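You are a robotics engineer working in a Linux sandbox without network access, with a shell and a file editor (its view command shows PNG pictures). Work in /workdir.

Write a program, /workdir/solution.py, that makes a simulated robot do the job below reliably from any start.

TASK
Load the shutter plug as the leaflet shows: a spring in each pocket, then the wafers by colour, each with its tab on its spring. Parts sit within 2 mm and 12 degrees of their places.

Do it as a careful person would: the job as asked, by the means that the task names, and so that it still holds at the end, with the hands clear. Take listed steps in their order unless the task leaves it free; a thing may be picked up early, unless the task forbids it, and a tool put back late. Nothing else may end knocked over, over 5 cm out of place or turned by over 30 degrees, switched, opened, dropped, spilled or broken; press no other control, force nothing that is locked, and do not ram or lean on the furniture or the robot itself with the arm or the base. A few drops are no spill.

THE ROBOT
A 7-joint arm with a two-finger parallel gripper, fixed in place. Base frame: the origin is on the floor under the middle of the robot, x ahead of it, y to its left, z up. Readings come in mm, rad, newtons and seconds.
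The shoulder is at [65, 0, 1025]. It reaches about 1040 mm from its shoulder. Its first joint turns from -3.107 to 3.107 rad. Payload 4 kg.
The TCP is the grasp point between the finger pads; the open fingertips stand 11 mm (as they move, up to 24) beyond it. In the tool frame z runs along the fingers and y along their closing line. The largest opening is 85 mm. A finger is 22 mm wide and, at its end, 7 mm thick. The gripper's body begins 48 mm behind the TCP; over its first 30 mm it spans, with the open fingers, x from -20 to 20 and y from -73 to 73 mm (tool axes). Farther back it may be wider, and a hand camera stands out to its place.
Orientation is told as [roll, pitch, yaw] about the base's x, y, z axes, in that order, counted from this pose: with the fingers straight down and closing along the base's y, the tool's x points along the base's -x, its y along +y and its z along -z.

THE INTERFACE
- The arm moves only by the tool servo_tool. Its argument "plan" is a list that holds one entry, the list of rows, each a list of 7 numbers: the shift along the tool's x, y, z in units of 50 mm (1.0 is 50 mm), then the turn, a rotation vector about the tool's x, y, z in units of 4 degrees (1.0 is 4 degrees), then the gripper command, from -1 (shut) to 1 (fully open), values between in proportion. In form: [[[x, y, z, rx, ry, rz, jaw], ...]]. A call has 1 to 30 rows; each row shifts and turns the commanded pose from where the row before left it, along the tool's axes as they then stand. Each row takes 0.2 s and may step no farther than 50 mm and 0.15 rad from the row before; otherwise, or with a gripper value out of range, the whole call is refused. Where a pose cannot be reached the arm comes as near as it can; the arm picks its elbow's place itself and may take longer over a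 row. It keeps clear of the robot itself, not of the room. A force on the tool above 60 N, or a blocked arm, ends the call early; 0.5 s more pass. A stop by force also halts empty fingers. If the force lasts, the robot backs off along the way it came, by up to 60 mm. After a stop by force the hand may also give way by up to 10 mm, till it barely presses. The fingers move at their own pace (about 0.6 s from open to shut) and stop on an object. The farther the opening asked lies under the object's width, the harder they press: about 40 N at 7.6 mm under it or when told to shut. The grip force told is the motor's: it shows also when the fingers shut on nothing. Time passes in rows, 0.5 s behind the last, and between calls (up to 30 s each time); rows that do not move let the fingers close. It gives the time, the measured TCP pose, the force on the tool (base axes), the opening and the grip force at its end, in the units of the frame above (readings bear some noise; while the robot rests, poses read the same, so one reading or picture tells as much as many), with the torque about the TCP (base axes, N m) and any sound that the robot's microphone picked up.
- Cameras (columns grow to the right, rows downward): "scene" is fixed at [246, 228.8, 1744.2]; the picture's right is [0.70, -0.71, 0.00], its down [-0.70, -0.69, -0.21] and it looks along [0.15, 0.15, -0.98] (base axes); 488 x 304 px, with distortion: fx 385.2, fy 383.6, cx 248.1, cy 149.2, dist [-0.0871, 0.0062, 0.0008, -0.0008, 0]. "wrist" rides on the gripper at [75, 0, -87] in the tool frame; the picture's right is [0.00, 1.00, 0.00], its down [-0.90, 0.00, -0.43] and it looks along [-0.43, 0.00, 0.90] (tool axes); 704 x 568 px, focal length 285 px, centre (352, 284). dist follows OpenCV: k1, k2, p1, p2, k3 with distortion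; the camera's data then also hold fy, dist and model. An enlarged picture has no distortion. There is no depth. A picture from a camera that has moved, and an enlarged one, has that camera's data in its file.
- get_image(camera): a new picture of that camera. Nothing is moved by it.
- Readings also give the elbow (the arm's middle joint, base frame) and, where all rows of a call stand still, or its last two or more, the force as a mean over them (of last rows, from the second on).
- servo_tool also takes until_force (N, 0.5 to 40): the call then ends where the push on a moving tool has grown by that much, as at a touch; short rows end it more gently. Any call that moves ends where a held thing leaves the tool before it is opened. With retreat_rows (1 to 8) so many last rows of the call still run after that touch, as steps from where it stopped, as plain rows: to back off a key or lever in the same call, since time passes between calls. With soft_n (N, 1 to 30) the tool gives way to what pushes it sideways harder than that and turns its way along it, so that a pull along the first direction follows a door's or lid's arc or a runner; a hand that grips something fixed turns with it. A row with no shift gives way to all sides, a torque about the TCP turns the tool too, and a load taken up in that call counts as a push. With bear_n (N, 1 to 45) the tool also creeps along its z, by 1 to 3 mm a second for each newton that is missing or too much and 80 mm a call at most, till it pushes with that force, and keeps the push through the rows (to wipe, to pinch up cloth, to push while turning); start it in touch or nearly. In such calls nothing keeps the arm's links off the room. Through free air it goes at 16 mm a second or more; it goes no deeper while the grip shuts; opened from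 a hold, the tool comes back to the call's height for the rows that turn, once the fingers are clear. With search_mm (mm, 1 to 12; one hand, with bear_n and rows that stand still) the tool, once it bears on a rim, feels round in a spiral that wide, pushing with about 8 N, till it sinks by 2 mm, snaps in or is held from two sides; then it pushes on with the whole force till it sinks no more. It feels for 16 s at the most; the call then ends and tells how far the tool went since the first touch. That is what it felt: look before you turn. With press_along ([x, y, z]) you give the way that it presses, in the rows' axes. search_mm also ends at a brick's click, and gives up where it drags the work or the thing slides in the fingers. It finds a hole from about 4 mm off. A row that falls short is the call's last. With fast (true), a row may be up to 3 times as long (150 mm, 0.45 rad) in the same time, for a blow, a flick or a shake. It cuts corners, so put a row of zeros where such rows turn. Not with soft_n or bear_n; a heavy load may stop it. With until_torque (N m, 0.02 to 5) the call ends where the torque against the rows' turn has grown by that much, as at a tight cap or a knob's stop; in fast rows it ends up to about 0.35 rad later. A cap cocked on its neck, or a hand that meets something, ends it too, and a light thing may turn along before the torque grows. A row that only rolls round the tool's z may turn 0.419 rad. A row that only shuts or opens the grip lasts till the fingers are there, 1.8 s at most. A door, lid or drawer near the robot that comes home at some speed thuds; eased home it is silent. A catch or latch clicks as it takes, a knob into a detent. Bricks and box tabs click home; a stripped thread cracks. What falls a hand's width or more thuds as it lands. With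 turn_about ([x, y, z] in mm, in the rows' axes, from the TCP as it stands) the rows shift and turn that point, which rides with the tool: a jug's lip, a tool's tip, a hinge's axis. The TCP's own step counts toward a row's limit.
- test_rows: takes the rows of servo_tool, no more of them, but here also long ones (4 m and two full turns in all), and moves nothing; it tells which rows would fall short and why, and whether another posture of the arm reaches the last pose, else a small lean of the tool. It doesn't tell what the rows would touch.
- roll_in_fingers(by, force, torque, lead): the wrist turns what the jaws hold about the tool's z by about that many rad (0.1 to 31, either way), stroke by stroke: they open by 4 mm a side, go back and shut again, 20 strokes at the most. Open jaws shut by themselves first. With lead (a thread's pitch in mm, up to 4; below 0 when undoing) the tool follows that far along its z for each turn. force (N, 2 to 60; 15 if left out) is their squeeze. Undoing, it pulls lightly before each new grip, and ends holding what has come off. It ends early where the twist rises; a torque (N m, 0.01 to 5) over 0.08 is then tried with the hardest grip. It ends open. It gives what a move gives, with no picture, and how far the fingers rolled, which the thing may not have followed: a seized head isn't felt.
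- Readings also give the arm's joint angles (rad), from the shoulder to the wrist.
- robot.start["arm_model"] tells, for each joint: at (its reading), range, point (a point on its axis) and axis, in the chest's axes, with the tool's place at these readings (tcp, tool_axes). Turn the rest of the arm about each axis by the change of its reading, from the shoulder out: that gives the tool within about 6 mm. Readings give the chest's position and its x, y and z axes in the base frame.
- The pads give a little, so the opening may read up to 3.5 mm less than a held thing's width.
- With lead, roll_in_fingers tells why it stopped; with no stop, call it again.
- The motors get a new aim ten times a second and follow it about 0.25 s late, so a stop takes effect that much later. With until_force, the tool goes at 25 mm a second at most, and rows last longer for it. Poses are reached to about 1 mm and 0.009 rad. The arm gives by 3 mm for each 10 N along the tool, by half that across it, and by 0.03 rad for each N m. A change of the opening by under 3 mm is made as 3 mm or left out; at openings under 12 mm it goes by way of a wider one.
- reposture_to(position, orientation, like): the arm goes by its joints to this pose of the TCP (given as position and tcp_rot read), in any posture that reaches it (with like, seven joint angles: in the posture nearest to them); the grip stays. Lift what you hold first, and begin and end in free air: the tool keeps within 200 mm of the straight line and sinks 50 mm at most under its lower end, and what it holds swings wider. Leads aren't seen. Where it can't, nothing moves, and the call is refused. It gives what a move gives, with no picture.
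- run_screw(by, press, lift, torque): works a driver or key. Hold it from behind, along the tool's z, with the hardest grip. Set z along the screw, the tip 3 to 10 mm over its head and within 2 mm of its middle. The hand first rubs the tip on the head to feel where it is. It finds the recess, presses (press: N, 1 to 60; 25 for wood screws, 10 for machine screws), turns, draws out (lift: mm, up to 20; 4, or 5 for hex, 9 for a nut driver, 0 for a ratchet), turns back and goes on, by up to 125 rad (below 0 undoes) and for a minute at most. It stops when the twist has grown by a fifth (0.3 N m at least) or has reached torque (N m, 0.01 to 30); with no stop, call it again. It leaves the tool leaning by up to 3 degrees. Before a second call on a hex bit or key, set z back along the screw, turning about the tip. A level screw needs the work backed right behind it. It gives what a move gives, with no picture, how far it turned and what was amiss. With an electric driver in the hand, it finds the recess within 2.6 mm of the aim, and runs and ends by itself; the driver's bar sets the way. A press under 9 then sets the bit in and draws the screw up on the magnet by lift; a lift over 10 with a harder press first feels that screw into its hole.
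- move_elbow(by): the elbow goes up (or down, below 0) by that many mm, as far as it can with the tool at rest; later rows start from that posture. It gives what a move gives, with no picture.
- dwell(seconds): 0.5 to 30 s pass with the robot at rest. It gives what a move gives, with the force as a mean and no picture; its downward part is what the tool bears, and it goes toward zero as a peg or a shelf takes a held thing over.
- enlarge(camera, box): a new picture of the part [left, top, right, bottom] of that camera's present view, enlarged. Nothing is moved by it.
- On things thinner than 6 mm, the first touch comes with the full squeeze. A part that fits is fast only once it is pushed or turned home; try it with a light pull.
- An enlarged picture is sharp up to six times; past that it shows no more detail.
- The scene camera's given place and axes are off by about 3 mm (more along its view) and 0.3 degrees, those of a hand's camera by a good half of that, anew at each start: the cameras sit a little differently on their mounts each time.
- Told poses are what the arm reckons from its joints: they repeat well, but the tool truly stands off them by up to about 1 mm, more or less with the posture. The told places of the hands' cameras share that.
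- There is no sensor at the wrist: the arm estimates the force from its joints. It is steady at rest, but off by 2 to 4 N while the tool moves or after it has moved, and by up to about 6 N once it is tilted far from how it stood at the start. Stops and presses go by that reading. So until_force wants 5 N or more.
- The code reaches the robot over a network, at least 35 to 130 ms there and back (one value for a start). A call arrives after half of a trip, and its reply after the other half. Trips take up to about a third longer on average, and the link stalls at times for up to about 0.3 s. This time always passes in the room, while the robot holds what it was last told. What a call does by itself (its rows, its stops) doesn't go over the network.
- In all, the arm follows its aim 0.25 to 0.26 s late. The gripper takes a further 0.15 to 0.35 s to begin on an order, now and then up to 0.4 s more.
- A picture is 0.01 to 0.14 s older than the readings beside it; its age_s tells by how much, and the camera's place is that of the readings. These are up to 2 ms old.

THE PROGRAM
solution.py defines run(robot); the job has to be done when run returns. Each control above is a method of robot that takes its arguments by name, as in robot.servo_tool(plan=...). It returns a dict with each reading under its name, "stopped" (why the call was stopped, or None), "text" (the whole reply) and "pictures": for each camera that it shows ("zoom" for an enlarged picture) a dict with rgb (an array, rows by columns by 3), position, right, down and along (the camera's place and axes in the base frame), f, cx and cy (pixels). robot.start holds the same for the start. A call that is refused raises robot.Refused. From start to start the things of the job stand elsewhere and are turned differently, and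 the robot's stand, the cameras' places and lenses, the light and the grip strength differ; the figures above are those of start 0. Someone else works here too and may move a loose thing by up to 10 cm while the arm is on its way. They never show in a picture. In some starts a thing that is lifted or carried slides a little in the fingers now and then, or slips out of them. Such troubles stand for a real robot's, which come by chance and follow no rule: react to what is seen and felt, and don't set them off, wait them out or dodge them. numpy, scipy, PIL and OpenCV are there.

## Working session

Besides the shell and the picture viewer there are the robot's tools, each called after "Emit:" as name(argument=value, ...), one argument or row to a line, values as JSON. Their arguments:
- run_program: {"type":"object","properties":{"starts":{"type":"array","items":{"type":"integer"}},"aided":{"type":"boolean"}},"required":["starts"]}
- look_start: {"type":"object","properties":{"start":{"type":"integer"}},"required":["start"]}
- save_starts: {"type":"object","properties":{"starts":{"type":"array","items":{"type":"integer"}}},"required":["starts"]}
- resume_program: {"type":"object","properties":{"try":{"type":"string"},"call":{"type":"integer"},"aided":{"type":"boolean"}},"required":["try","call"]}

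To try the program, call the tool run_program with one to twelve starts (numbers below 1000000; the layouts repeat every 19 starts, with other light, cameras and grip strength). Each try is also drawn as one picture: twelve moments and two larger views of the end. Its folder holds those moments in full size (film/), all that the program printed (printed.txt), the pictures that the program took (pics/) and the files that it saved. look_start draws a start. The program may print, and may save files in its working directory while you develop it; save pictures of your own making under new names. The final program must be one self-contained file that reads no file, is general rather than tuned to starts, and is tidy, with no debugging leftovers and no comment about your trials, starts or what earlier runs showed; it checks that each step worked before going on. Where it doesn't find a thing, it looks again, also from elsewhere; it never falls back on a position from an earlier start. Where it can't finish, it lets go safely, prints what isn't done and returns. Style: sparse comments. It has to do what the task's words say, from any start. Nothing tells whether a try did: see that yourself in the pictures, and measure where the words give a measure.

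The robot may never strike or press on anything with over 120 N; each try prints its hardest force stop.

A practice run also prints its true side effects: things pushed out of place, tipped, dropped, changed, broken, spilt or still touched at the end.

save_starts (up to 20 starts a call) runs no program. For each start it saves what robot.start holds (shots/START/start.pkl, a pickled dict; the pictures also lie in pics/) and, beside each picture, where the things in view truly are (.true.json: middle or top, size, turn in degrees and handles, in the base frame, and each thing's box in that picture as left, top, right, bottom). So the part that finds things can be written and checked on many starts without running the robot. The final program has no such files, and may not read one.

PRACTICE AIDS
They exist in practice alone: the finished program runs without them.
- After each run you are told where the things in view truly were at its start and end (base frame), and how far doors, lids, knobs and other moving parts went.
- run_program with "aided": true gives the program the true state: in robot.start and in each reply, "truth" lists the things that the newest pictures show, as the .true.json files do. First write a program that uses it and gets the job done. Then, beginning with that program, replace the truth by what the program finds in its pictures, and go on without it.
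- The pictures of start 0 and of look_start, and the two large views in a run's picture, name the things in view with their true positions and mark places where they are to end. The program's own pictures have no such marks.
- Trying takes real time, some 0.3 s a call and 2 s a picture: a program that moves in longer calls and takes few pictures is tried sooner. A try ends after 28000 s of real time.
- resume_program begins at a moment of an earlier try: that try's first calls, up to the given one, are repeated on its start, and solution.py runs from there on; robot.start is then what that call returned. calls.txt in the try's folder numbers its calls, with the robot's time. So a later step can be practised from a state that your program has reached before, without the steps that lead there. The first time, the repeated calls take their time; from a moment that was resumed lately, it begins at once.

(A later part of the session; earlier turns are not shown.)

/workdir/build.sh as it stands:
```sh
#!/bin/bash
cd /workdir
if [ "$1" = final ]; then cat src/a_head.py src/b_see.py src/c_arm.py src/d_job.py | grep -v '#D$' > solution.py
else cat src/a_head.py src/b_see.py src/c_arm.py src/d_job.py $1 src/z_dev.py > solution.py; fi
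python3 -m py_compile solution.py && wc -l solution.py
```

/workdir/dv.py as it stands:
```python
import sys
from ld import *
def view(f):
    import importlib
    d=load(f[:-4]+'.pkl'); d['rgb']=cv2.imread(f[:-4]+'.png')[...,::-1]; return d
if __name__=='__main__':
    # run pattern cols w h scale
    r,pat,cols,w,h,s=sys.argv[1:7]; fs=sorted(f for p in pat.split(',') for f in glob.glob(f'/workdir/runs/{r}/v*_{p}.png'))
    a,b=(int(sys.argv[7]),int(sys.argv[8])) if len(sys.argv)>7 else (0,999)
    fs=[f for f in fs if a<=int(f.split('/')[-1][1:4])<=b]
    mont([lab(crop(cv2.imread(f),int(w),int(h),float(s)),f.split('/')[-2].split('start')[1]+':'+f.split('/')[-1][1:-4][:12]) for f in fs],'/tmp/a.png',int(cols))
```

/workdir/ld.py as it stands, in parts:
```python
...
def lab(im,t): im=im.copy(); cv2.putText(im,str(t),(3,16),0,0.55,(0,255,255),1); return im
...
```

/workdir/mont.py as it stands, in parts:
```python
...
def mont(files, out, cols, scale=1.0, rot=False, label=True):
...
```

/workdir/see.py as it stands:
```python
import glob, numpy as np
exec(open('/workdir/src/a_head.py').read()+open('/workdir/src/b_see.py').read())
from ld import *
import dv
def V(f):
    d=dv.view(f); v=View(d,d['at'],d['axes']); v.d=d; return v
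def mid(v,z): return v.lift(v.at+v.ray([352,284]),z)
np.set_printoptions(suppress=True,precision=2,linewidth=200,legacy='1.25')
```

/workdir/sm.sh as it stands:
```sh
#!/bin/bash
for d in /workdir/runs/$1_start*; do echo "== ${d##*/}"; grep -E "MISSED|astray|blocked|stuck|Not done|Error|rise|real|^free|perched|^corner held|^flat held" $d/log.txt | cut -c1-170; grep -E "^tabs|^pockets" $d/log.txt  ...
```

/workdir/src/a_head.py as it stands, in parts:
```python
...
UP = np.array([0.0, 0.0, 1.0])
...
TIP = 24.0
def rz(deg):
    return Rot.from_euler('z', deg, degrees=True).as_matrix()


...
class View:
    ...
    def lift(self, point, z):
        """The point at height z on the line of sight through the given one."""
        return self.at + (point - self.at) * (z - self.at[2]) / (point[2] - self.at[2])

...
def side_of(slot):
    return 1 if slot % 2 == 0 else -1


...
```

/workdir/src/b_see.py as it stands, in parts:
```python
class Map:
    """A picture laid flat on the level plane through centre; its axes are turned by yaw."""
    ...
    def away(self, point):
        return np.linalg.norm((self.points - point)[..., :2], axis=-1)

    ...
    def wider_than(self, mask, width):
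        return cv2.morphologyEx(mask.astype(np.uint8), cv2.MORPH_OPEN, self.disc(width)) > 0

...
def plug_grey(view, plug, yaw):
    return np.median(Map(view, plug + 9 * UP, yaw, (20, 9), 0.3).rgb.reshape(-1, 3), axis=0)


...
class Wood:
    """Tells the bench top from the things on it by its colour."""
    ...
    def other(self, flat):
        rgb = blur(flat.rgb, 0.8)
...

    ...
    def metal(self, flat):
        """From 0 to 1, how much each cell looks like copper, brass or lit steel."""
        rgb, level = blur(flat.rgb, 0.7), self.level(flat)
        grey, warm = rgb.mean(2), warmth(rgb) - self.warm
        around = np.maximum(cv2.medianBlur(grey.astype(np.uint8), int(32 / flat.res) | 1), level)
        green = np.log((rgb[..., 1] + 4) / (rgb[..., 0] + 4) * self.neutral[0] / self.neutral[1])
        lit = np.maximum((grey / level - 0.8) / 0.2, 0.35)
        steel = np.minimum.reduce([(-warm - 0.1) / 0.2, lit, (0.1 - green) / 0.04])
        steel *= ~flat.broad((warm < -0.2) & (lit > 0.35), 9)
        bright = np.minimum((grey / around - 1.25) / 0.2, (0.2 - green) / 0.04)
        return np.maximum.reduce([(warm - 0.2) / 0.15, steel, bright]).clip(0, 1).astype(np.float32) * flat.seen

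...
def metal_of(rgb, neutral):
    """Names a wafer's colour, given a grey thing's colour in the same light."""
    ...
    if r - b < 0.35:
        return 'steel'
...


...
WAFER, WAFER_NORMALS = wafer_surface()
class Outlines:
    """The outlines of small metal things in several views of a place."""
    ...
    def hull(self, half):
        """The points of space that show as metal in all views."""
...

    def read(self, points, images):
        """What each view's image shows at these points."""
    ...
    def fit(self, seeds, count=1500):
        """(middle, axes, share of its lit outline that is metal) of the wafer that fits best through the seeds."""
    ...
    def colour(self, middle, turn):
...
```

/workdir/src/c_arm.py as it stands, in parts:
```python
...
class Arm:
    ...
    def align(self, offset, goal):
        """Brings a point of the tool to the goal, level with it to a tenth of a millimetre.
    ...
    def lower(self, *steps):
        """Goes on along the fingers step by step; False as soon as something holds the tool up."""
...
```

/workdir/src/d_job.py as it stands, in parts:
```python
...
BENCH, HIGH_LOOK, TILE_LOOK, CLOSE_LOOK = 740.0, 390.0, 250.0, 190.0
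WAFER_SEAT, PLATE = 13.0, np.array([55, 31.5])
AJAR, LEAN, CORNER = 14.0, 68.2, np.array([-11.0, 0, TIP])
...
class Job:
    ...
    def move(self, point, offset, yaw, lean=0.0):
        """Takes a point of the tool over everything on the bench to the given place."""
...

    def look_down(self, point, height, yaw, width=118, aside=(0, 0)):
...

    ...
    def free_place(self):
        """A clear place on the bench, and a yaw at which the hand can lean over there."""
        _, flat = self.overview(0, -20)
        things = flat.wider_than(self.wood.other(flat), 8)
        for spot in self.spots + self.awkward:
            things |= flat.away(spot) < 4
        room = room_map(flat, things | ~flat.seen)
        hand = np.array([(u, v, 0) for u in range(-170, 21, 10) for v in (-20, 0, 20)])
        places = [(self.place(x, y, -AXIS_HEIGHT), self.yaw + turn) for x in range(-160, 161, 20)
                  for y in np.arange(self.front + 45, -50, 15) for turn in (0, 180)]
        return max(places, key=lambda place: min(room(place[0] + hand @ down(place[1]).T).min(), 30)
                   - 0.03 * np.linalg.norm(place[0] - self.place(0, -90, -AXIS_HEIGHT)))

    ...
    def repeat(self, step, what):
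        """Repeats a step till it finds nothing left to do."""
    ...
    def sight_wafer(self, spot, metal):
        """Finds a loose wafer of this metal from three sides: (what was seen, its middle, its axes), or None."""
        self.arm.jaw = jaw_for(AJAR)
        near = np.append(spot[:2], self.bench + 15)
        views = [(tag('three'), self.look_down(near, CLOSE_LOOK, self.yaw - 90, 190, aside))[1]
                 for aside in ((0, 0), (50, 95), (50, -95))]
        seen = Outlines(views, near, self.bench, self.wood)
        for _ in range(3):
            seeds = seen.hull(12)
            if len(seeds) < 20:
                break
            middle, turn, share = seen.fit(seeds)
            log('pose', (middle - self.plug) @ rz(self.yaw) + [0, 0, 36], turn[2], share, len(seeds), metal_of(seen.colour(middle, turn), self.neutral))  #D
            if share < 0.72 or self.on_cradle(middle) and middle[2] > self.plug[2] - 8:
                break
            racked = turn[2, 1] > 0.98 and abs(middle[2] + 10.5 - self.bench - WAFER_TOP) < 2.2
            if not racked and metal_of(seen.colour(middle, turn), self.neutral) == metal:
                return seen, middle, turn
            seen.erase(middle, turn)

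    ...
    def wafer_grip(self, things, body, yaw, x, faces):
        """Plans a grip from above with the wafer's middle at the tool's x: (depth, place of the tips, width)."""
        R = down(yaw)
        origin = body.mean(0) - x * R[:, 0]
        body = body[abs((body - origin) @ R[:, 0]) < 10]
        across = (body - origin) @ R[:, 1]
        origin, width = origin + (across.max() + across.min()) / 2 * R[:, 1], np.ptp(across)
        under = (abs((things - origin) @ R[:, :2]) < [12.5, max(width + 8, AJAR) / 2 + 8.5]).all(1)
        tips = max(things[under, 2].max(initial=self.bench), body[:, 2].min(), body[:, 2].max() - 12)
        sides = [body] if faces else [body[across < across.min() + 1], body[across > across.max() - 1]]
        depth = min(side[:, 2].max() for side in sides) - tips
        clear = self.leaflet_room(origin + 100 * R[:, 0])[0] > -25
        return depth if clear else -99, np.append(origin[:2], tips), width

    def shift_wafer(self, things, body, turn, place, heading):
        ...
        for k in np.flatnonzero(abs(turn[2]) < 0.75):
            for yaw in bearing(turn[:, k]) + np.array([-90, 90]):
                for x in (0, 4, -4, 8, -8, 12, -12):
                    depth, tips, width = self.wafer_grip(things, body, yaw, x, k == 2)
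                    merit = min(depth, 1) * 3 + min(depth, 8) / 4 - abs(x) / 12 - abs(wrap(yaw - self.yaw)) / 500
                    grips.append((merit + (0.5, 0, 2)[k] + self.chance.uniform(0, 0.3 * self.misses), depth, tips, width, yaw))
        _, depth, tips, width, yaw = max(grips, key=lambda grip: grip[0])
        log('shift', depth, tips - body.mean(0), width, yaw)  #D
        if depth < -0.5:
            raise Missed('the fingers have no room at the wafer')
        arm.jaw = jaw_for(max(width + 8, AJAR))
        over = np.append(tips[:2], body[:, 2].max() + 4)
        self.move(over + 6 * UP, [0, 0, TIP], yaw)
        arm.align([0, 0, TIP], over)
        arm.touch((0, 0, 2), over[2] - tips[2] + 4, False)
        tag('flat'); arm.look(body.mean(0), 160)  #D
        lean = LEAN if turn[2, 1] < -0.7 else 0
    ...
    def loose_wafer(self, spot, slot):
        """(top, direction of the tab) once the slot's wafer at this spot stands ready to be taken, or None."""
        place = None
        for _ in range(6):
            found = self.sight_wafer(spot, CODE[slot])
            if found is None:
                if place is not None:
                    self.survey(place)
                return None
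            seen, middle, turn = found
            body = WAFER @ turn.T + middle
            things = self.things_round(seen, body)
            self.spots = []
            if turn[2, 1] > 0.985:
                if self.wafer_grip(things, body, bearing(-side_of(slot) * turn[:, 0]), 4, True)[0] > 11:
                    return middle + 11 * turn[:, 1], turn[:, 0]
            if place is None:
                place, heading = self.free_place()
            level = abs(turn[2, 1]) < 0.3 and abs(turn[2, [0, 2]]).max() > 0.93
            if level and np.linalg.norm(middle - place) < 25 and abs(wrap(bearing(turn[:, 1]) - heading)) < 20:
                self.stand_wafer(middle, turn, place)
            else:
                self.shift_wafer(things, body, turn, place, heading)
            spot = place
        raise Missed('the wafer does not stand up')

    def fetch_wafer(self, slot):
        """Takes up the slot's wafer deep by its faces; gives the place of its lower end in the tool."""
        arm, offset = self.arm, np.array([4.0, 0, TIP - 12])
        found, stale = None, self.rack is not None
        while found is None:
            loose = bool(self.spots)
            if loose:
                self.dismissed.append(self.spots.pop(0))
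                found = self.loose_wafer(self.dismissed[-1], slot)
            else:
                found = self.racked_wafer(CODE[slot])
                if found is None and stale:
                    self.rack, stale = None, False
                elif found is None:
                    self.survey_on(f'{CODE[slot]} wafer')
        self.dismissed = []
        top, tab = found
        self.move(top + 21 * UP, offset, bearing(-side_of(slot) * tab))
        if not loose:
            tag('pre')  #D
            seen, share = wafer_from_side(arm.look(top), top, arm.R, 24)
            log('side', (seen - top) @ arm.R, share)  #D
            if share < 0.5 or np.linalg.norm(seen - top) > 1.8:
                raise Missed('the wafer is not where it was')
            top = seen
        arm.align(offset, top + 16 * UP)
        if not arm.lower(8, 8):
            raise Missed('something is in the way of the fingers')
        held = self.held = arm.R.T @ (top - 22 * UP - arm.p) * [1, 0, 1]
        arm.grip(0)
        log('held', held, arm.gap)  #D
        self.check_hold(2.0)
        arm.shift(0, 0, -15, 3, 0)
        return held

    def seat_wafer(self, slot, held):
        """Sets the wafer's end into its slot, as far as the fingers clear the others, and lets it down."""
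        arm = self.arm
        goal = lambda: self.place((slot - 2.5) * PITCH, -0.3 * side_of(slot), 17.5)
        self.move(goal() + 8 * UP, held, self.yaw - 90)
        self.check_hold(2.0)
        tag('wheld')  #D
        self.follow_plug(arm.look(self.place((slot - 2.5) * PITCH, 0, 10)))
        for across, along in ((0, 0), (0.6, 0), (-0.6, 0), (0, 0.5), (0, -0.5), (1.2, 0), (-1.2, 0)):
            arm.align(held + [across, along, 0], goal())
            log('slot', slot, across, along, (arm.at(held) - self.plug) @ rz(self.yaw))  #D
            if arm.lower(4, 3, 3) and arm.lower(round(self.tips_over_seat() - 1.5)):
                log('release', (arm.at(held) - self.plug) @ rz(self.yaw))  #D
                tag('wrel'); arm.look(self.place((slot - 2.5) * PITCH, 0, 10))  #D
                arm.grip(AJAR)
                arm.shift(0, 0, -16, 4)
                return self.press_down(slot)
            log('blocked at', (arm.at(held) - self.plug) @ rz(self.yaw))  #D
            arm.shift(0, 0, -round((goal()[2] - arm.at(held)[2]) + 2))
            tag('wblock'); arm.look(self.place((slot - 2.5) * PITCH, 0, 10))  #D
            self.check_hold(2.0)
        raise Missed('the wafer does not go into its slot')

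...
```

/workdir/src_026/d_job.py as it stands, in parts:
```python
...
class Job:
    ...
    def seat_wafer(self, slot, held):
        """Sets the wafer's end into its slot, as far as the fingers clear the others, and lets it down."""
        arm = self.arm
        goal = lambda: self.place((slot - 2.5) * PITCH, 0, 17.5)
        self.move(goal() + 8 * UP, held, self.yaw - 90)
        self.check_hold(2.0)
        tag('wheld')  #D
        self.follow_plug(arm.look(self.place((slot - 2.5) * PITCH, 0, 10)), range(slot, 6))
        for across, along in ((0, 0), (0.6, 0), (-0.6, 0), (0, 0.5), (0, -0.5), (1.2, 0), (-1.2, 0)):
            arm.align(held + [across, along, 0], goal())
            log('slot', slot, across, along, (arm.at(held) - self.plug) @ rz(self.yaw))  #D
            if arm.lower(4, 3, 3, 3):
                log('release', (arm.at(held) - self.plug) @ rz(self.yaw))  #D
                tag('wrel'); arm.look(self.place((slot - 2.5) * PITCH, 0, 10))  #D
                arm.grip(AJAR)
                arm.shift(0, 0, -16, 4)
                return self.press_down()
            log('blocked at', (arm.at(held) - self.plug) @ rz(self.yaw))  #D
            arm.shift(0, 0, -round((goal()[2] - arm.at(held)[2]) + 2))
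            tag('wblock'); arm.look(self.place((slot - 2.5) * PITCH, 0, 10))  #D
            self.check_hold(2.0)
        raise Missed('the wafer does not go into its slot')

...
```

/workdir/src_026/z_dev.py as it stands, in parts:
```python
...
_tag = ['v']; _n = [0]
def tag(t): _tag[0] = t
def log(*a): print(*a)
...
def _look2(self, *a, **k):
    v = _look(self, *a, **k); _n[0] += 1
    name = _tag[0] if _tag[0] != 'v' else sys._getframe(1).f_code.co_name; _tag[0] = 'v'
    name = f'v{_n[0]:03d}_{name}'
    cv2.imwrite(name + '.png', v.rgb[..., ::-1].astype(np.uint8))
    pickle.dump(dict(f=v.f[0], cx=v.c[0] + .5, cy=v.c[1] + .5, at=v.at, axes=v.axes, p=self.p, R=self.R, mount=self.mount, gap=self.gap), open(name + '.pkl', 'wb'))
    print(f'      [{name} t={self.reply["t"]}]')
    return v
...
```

View /tmp/b.png

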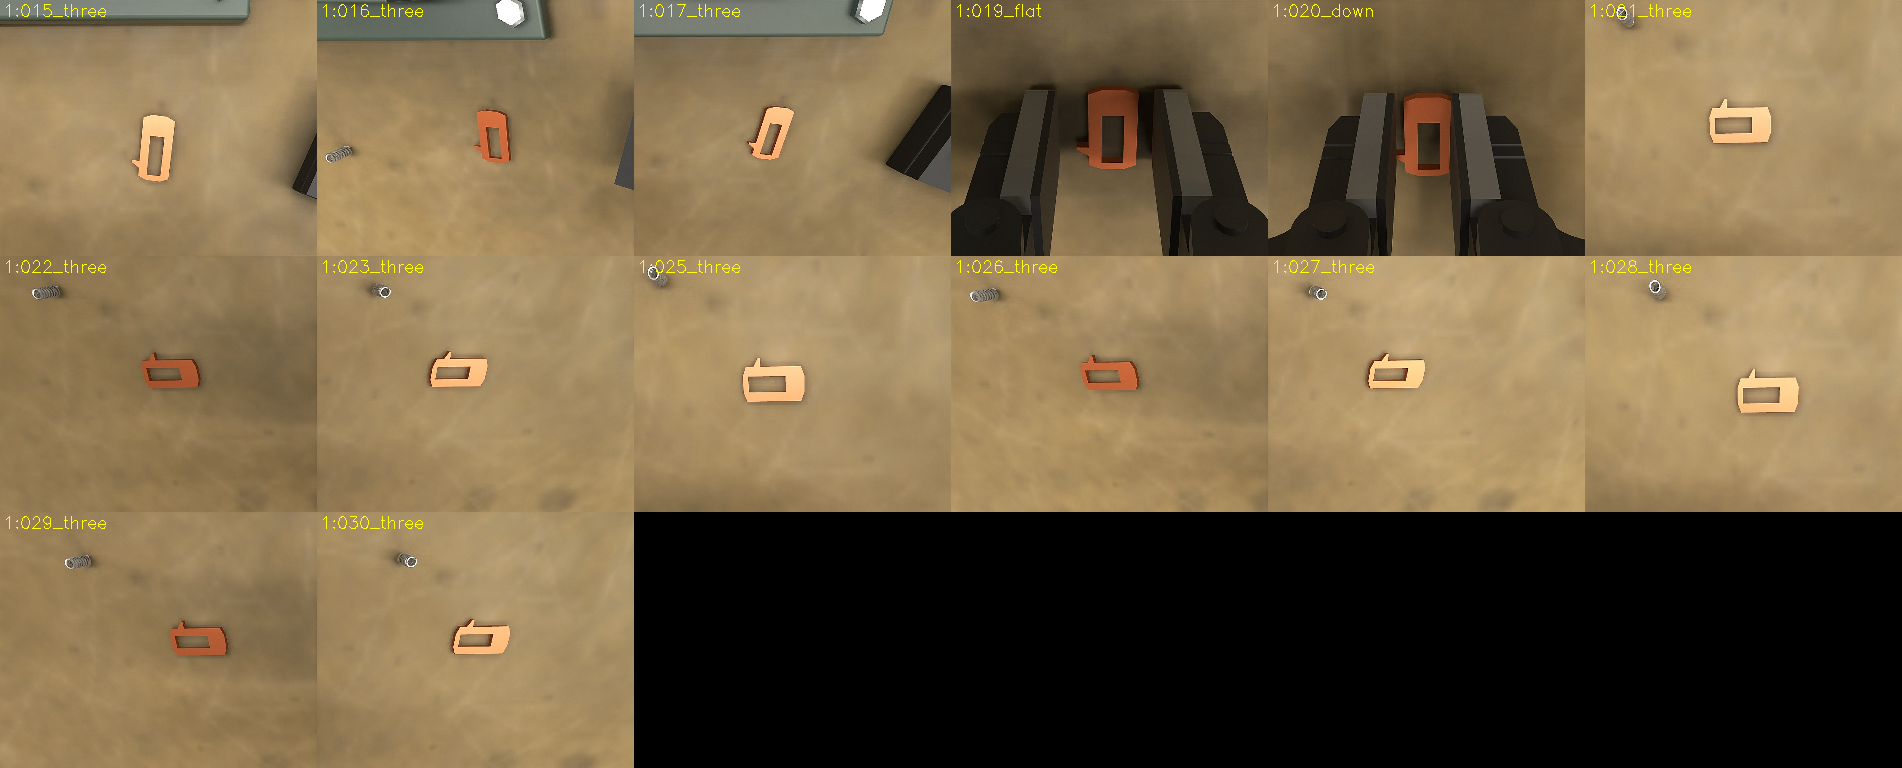

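View /tmp/a.png

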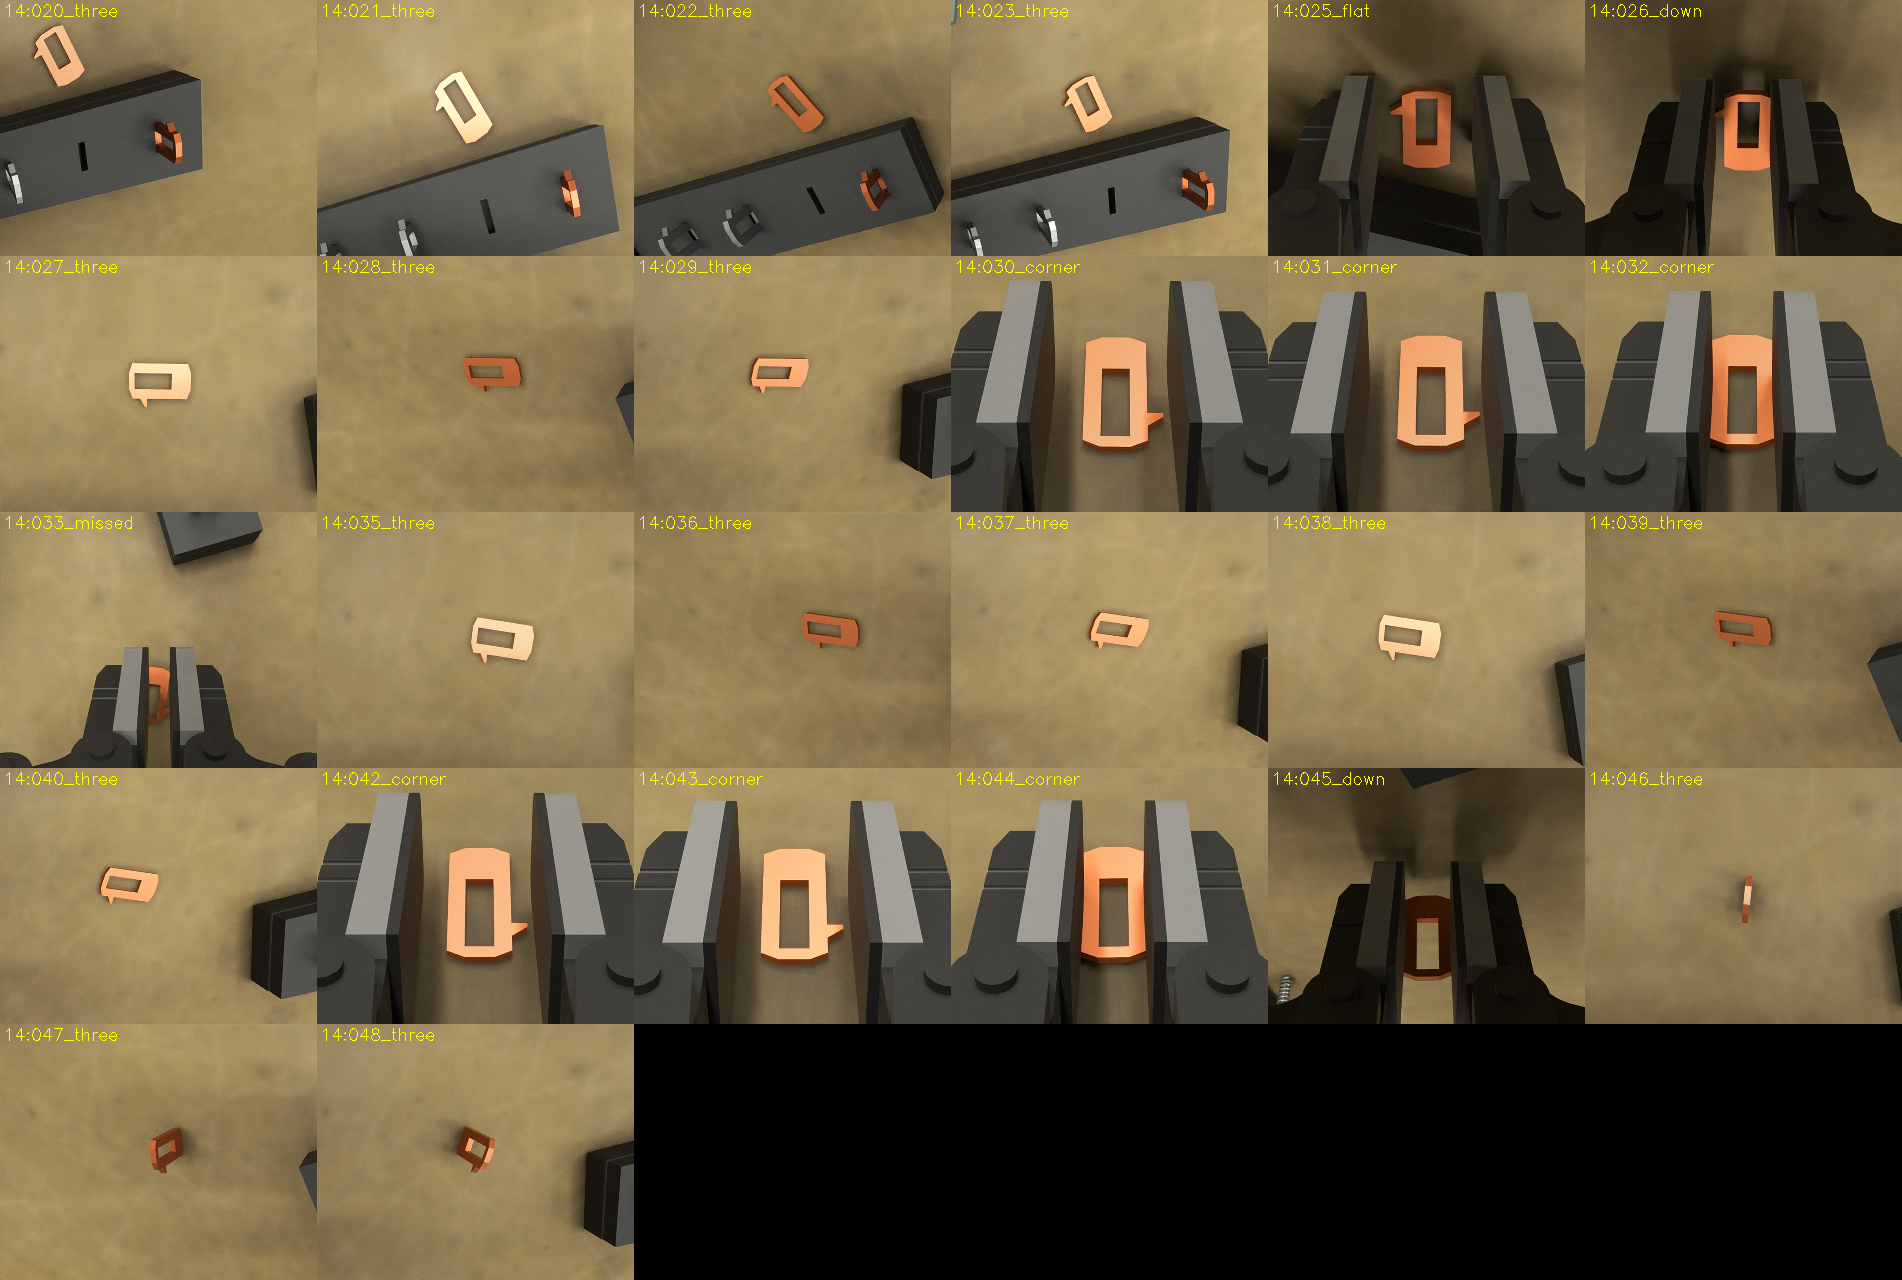

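```bash
cd /workdir && cat > /tmp/t7.py <<'E'
from see import *
import re,os
def state(d):
    L=open(d+'/log.txt').read()
    m=re.findall(r'fit \(array\(\[(.*?)\]\), (.*?),',L)[1]; plug=np.array(eval(m[0])); yaw=float(m[1])
    v=V(sorted(glob.glob(d+'/v*_over.png'))[0]); flat=Map(v,plug-36*UP,yaw,(420,260),1.5)
    pv=V(sorted(glob.glob(d+'/v*_find_plug.png'))[-1])
    m=re.findall(r'plug \[(.*?)\] (.*?) ',L)[-1]
    n=plug_grey(pv,np.array(m[0].split(),float),float(m[1]))
    return plug,yaw,Wood(flat.rgb[flat.away(plug+rz(yaw)@[0,-60,0])<130],n)
ims=[]
for d in sorted(glob.glob('runs/'+os.environ['R'])):
    plug,yaw,w=state(d); bench=plug[2]-36
    fs=sorted(glob.glob(d+'/v*_three.png'))
    for k in range(0,len(fs),3):
        if os.environ.get('K') and fs[k].split('/v')[1][:3] not in os.environ['K'].split(): continue
        vs=[V(f) for f in fs[k:k+3]]; near=mid(vs[0],bench+15)
        o=Outlines(vs,near,bench,w); seeds=o.hull(12); m=None; txt='none'
        if len(seeds)>=20:
            m,R,sh=o.fit(seeds); txt=f'{m[2]-bench:.0f} {sh:.2f} {metal_of(o.colour(m,R),w.neutral)}'
            print(fs[k],((m-plug)@rz(yaw)+[0,0,36]).round(1),R[2],round(sh,2),len(seeds),metal_of(o.colour(m,R),w.neutral))
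        for j,(v,fl,mk) in enumerate(zip(vs,o.flats,o.masks)):
            im=np.repeat((mk*200).astype(np.uint8)[...,None],3,2).copy()
            if m is not None:
                for p in WAFER@R.T+m:
                    u=((v.lift(p,near[2])-near)[:2]/0.25+240).astype(int); im[u[1],u[0]]=(0,0,255)
            ims.append(lab(im[140:340,140:340][::-1].copy(),[fs[k].split('start')[1][:-10],txt,''][j]))
mont(ims[:108],'/tmp/a.png',9)
E
sed -i 's|bright = np.minimum((grey / around - 1.25) / 0.2,|bright = np.minimum((grey / around - 1.13) / 0.14,|' src/b_see.py
R='031_start1*' python3 -c "exec(open('/tmp/t7.py').read())"
```

```text
runs/031_start1/v015_three.png [ 24.8 -69.8   1.7] [ 0.03 -0.03  1.  ] 0.95 704 copper
runs/031_start1/v021_three.png [  -1.4 -106.8    1. ] [0.02 0.   1.  ] 0.96 952 copper
runs/031_start1/v025_three.png [  -1.7 -106.7    2.1] [0.12 0.01 0.99] 0.92 873 copper
runs/031_start1/v028_three.png [  -1.4 -106.7    1.1] [0.04 0.02 1.  ] 0.96 608 copper
runs/031_start1/v045_three.png [  -1.7 -106.8    0.9] [ 0.06 -0.01  1.  ] 0.96 1309 copper
runs/031_start1/v048_three.png [  -1.6 -106.9    1. ] [-0.02  0.02  1.  ] 0.97 1602 copper
runs/031_start1/v051_three.png [  -1.6 -106.7    1. ] [0.07 0.01 1.  ] 0.96 578 copper
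runs/031_start1/v058_three.png [ 98.3 -79.3  30.2] [-0.02  1.   -0.01] 0.99 350 brass
runs/031_start11/v032_three.png [ 234.  -119.5   19.4] [ 0.03 -0.04 -1.  ] 0.97 1227 copper
runs/031_start11/v052_three.png [   2.3 -109.3   10.8] [ 0.02  1.   -0.03] 1.0 535 copper
runs/031_start11/v059_three.png [ 93.9 -50.9   5.6] [ 1.   -0.01 -0.03] 0.99 467 brass
runs/031_start14/v015_three.png [  93.1 -102.8   23.9] [ 0.14  0.99 -0.04] 0.9 64 steel
runs/031_start14/v018_three.png [147.3 -88.2  23.7] [ 0.04  1.   -0.03] 0.98 269 copper
runs/031_start14/v021_three.png [111.9 -61.9   1.5] [-0.03  0.06 -1.  ] 0.97 687 copper
runs/031_start14/v027_three.png [ -59.5 -108.2    1.5] [-0.11  0.04 -0.99] 0.96 967 copper
runs/031_start14/v035_three.png [ -60.4 -105.2    1.6] [-0.06  0.04 -1.  ] 0.96 744 copper
runs/031_start14/v038_three.png [ -60.3 -105.2    1.1] [ 0.05  0.   -1.  ] 0.96 926 copper
runs/031_start14/v046_three.png [ -58.9 -109.    11.5] [0.01 1.   0.02] 1.0 482 copper
runs/031_start14/v057_three.png [  39.2 -118.7   23.7] [ 0.09  0.99 -0.04] 0.96 297 brass
runs/031_start14/v060_three.png [-12.  -84.5   8.2] [-0.97  0.22  0.05] 0.99 513 brass
```

View /tmp/a.png

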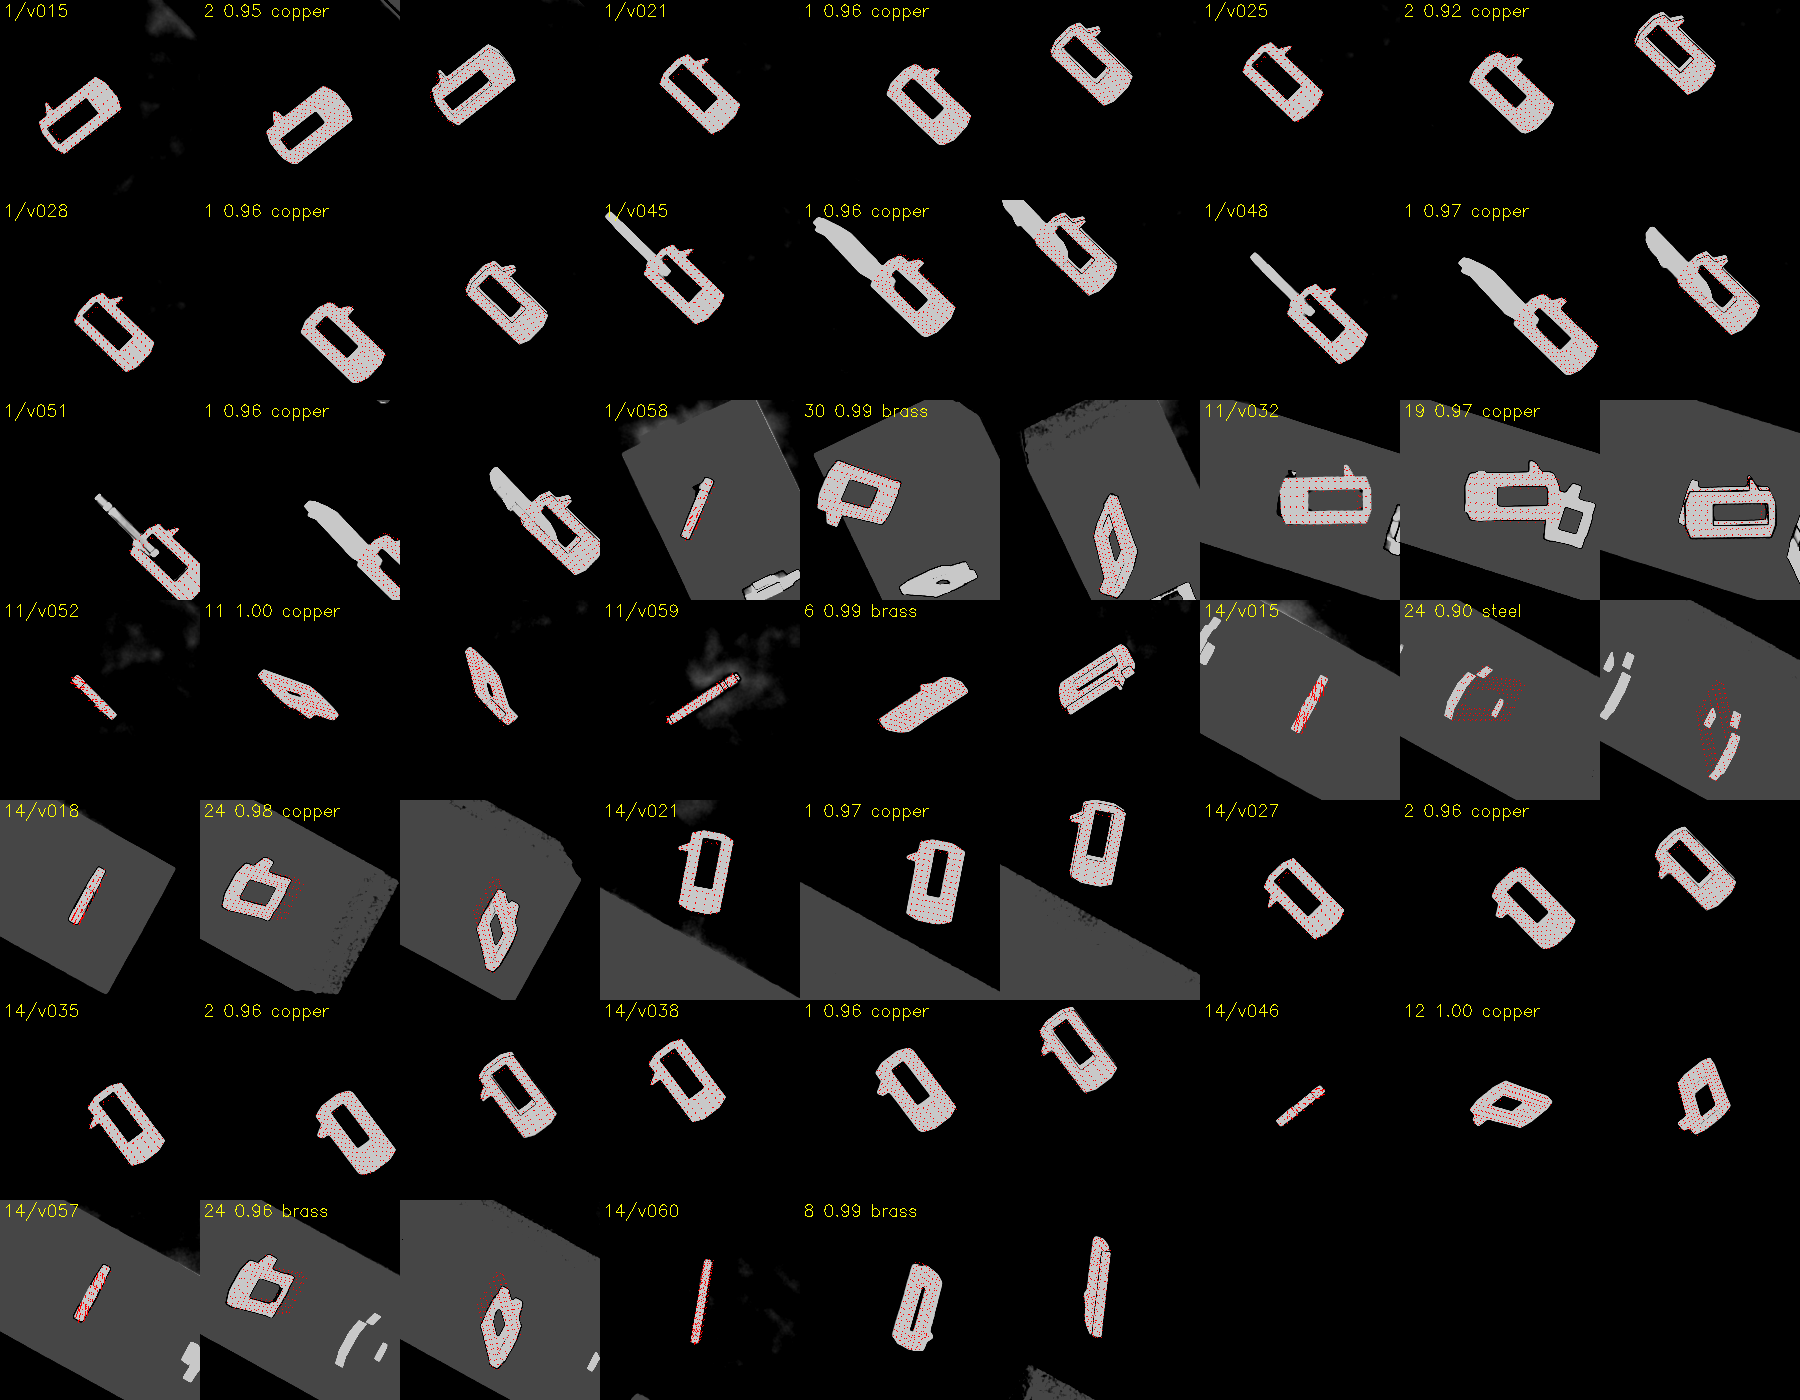

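```bash
cd /workdir && python3 - <<'E'
s=open('src/d_job.py').read()
def rep(a,b):
    global s
    assert s.count(a)==1,(a,s.count(a)); s=s.replace(a,b)
rep("WAFER_SEAT, PLATE = 13.0, np.array([55, 31.5])","WAFER_SEAT, WAFER_GRIP, PLATE = 13.0, 9, np.array([55, 31.5])")
rep("""        things = flat.wider_than(self.wood.other(flat), 8)
""","""        things = flat.wider_than(self.wood.other(flat), 8) | (self.wood.metal(flat) > 0.8)
""")
rep("racked = turn[2, 1] > 0.98 and","racked = turn[2, 1] > 0.94 and")
rep("""        views = [(tag('three'), self.look_down(near, CLOSE_LOOK, self.yaw - 90, 190, aside))[1]
                 for aside in ((0, 0), (50, 95), (50, -95))]
""","""        tag('three', 3)  #D
        views = [self.look_down(near, CLOSE_LOOK, self.yaw - 90, 190, aside) for aside in ((0, 0), (50, 95), (50, -95))]
""")
rep("""        body = body[abs((body - origin) @ R[:, 0]) < 10]
        across = (body - origin) @ R[:, 1]
""","""        between = abs((body - origin) @ R[:, 0]) < 10
        if between.mean() < 0.25 or self.leaflet_room(origin + 100 * R[:, 0])[0] < -25:
            return -99, origin, 0
        body = body[between]
        across = (body - origin) @ R[:, 1]
""")
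rep("""        depth = min(side[:, 2].max() for side in sides) - tips
        clear = self.leaflet_room(origin + 100 * R[:, 0])[0] > -25
        return depth if clear else -99, np.append(origin[:2], tips), width
""","""        return min(side[:, 2].max() for side in sides) - tips, np.append(origin[:2], tips), width
""")
rep("if depth < -0.5:","if depth < -2:")
rep("4, True)[0] > 11:","4, True)[0] > WAFER_GRIP:")
rep("np.array([4.0, 0, TIP - 12])","np.array([4.0, 0, TIP - WAFER_GRIP])")
rep("self.move(top + 21 * UP, offset, bearing","self.move(top + (WAFER_GRIP + 9) * UP, offset, bearing")
rep("""        arm.align(offset, top + 16 * UP)
        if not arm.lower(8, 8):""","""        arm.align(offset, top + (WAFER_GRIP + 4) * UP)
        if not arm.lower(7, WAFER_GRIP - 3):""")
rep("-0.3 * side_of(slot), 17.5)","0, 17.5)")
rep("arm.lower(4, 3, 3) and arm.lower(round","arm.lower(4, 3, 3, 3) and arm.lower(round")
rep('"""Takes up the slot\'s wafer deep by its faces;','"""Takes up the slot\'s wafer by its faces;')
open('src/d_job.py','w').write(s)
s=open('src/z_dev.py').read()
rep("def tag(t): _tag[0] = t","def tag(t, n=1): _tag[:] = [t] * n + ['v']")
rep("name = _tag[0] if _tag[0] != 'v' else sys._getframe(1).f_code.co_name; _tag[0] = 'v'","name = _tag.pop(0) if _tag[0] != 'v' else sys._getframe(1).f_code.co_name")
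open('src/z_dev.py','w').write(s)
E
./build.sh src/x_drop.py; cat > sw.sh <<'E'
#!/bin/bash
for d in /workdir/runs/$1_start${2:-*}; do echo "=== ${d##*/}"; grep -E "^(DROPPED|SEATED|MISSED|pose|shift|flat held|corner held|set down|stuck|pressed|pulled|blocked|Not done|Traceback|.*Error|astray|release|real)" $d/log.txt | cut -c1-${3:-130} | sed -E 's/([0-9]\.[0-9]{2})[0-9]+/\1/g'; done
E
chmod +x sw.sh
```

```text
1521 solution.py
```

Emit:
run_program(
  starts=[1,5,6,9,11,14],
)

```text
start 1: the program ran to its end; ended at 1975 s after 1269 calls; force stops 0; side effects: none; picture: runs/032_start1/film.png
truly, at the start (base frame, mm): brass wafer middle [490.0, 280.0, 763.0], turned -65.0 degrees; steel wafer middle [514.0, 229.0, 763.0], turned -65.0 degrees; steel wafer middle [502.0, 254.0, 763.0], turned -65.0 degrees; brass wafer middle [478.0, 305.0, 763.0], turned -65.0 degrees; spring holder middle [318.0, 523.0, 750.0], turned -45.0 degrees; shutter plug middle [460.0, 424.0, 776.0], turned -45.0 degrees; wafer holder middle [507.0, 241.0, 749.0], turned -65.0 degrees
truly, at the end (base frame, mm): wafer spring middle [228.0, 544.0, 746.0], turned -117.0 degrees; brass wafer middle [493.0, 281.0, 763.0], turned -67.0 degrees; wafer spring middle [279.0, 439.0, 746.0], turned -84.0 degrees; steel wafer middle [411.0, 410.0, 741.0], turned -28.0 degrees; wafer spring middle [337.0, 544.0, 746.0], turned -86.0 degrees; steel wafer middle [458.0, 428.0, 776.0], turned -43.0 degrees; wafer spring middle [336.0, 443.0, 746.0], turned 169.0 degrees; copper wafer middle [405.0, 283.0, 752.0], turned -135.0 degrees; wafer spring middle [379.0, 397.0, 746.0], turned -85.0 degrees; brass wafer middle [329.0, 316.0, 746.0], turned 45.0 degrees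; shutter plug middle [460.0, 424.0, 776.0], turned -45.0 degrees; spring holder middle [318.0, 523.0, 750.0], turned -45.0 degrees; wafer holder middle [509.0, 242.0, 749.0], turned -67.0 degrees; leaflet middle [656.0, 551.0, 873.0], turned -28.0 degrees

start 5: the program ran to its end; ended at 1424 s after 910 calls; force stops 0; side effects: none; picture: runs/032_start5/film.png
truly, at the start (base frame, mm): wafer spring middle [367.0, 575.0, 746.0], turned -89.0 degrees; copper wafer middle [696.0, 278.0, 763.0], turned -23.0 degrees; brass wafer middle [593.0, 322.0, 763.0], turned -23.0 degrees; wafer spring middle [478.0, 631.0, 746.0], turned 155.0 degrees; steel wafer middle [645.0, 300.0, 763.0], turned -23.0 degrees; steel wafer middle [619.0, 311.0, 763.0], turned -23.0 degrees; copper wafer middle [671.0, 289.0, 763.0], turned -23.0 degrees; brass wafer middle [568.0, 333.0, 763.0], turned -23.0 degrees; wafer holder middle [632.0, 305.0, 749.0], turned -23.0 degrees; shutter plug middle [566.0, 460.0, 776.0], turned -45.0 degrees; spring holder middle [424.0, 559.0, 750.0], turned -45.0 degrees
truly, at the end (base frame, mm): wafer spring middle [367.0, 575.0, 746.0], turned -89.0 degrees; copper wafer middle [696.0, 279.0, 763.0], turned -23.0 degrees; wafer spring middle [450.0, 607.0, 746.0], turned 177.0 degrees; brass wafer middle [475.0, 394.0, 746.0], turned 45.0 degrees; wafer spring middle [478.0, 631.0, 746.0], turned 155.0 degrees; steel wafer middle [568.0, 457.0, 776.0], turned 134.0 degrees; wafer spring middle [477.0, 588.0, 746.0], turned -121.0 degrees; steel wafer middle [564.0, 463.0, 776.0], turned -45.0 degrees; copper wafer middle [555.0, 472.0, 776.0], turned -45.0 degrees; wafer spring middle [513.0, 583.0, 746.0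], turned 175.0 degrees; brass wafer middle [615.0, 417.0, 741.0], turned -90.0 degrees; shutter plug middle [566.0, 459.0, 776.0], turned -45.0 degrees; wafer holder middle [631.0, 305.0, 749.0], turned -23.0 degrees; spring holder middle [424.0, 559.0, 750.0], turned -45.0 degrees; leaflet middle [748.0, 660.0, 873.0], turned -43.0 degrees

start 6: the program ran to its end; ended at 704 s after 465 calls; force stops 0; side effects: none; picture: runs/032_start6/film.png
truly, at the start (base frame, mm): brass wafer middle [522.0, 232.0, 763.0], turned -61.0 degrees; brass wafer middle [509.0, 256.0, 763.0], turned -61.0 degrees; spring holder middle [460.0, 453.0, 750.0], turned -45.0 degrees
truly, at the end (base frame, mm): brass wafer middle [521.0, 231.0, 763.0], turned -60.0 degrees; steel wafer middle [549.0, 183.0, 763.0], turned -60.0 degrees; steel wafer middle [450.0, 327.0, 751.0], turned -135.0 degrees; spring holder middle [460.0, 453.0, 750.0], turned -45.0 degrees; shutter plug middle [601.0, 353.0, 776.0], turned -45.0 degrees; wafer holder middle [541.0, 194.0, 749.0], turned -60.0 degrees

start 9: the program ran to its end; ended at 3143 s after 2179 calls; force stops 0; side effects: none; picture: runs/032_start9/film.png
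truly, at the start (base frame, mm): copper wafer middle [524.0, 286.0, 763.0], turned -39.0 degrees; brass wafer middle [437.0, 356.0, 763.0], turned -39.0 degrees
truly, at the end (base frame, mm): wafer spring middle [365.0, 634.0, 746.0], turned 122.0 degrees; brass wafer middle [458.0, 339.0, 763.0], turned -39.0 degrees; wafer spring middle [319.0, 537.0, 746.0], turned -118.0 degrees; steel wafer middle [480.0, 321.0, 763.0], turned -39.0 degrees; wafer spring middle [418.0, 598.0, 746.0], turned -83.0 degrees; copper wafer middle [500.0, 343.0, 741.0], turned 2.0 degrees; wafer spring middle [426.0, 527.0, 746.0], turned -25.0 degrees; brass wafer middle [305.0, 412.0, 752.0], turned -141.0 degrees; spring holder middle [354.0, 559.0, 750.0], turned -45.0 degrees; shutter plug middle [495.0, 459.0, 776.0], turned -45.0 degrees; wafer holder middle [490.0, 311.0, 749.0], turned -39.0 degrees; leaflet middle [571.0, 711.0, 873.0], turned -45.0 degrees

start 11: the program ran to its end; ended at 1259 s after 845 calls; force stops 0; side effects: none; picture: runs/032_start11/film.png
truly, at the start (base frame, mm): copper wafer middle [522.0, 134.0, 763.0], turned -18.0 degrees; spring holder middle [283.0, 488.0, 750.0], turned -45.0 degrees
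truly, at the end (base frame, mm): wafer spring middle [264.0, 587.0, 746.0], turned 82.0 degrees; brass wafer middle [415.0, 168.0, 763.0], turned -18.0 degrees; steel wafer middle [292.0, 344.0, 751.0], turned 45.0 degrees; brass wafer middle [369.0, 330.0, 751.0], turned -135.0 degrees; shutter plug middle [424.0, 389.0, 776.0], turned -45.0 degrees; spring holder middle [283.0, 488.0, 750.0], turned -45.0 degrees; wafer holder middle [455.0, 154.0, 749.0], turned -18.0 degrees; leaflet middle [565.0, 588.0, 873.0], turned -53.0 degrees

start 14: the program ran to its end; ended at 2414 s after 1615 calls; force stops 0; side effects: none; picture: runs/032_start14/film.png
truly, at the start (base frame, mm): brass wafer middle [379.0, 256.0, 763.0], turned -29.0 degrees; spring holder middle [319.0, 456.0, 750.0], turned -45.0 degrees; shutter plug middle [460.0, 354.0, 776.0], turned -45.0 degrees; wafer holder middle [440.0, 221.0, 749.0], turned -29.0 degrees
truly, at the end (base frame, mm): copper wafer middle [501.0, 189.0, 763.0], turned -29.0 degrees; wafer spring middle [260.0, 467.0, 742.0], turned -24.0 degrees; brass wafer middle [403.0, 243.0, 763.0], turned -29.0 degrees; wafer spring middle [344.0, 491.0, 746.0], turned -87.0 degrees; steel wafer middle [446.0, 297.0, 741.0], turned 156.0 degrees; wafer spring middle [397.0, 512.0, 746.0], turned 24.0 degrees; steel wafer middle [458.0, 356.0, 776.0], turned -45.0 degrees; wafer spring middle [370.0, 388.0, 746.0], turned 149.0 degrees; copper wafer middle [449.0, 366.0, 776.0], turned -45.0 degrees; wafer spring middle [344.0, 393.0, 746.0], turned -171.0 degrees; brass wafer middle [452.0, 359.0, 776.0], turned 135.0 degrees; shutter plug middle [460.0, 353.0, 776.0], turned -45.0 degrees; wafer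 holder middle [439.0, 221.0, 749.0], turned -29.0 degrees; spring holder middle [319.0, 456.0, 750.0], turned -45.0 degrees; leaflet middle [584.0, 556.0, 873.0], turned -43.0 degrees
```

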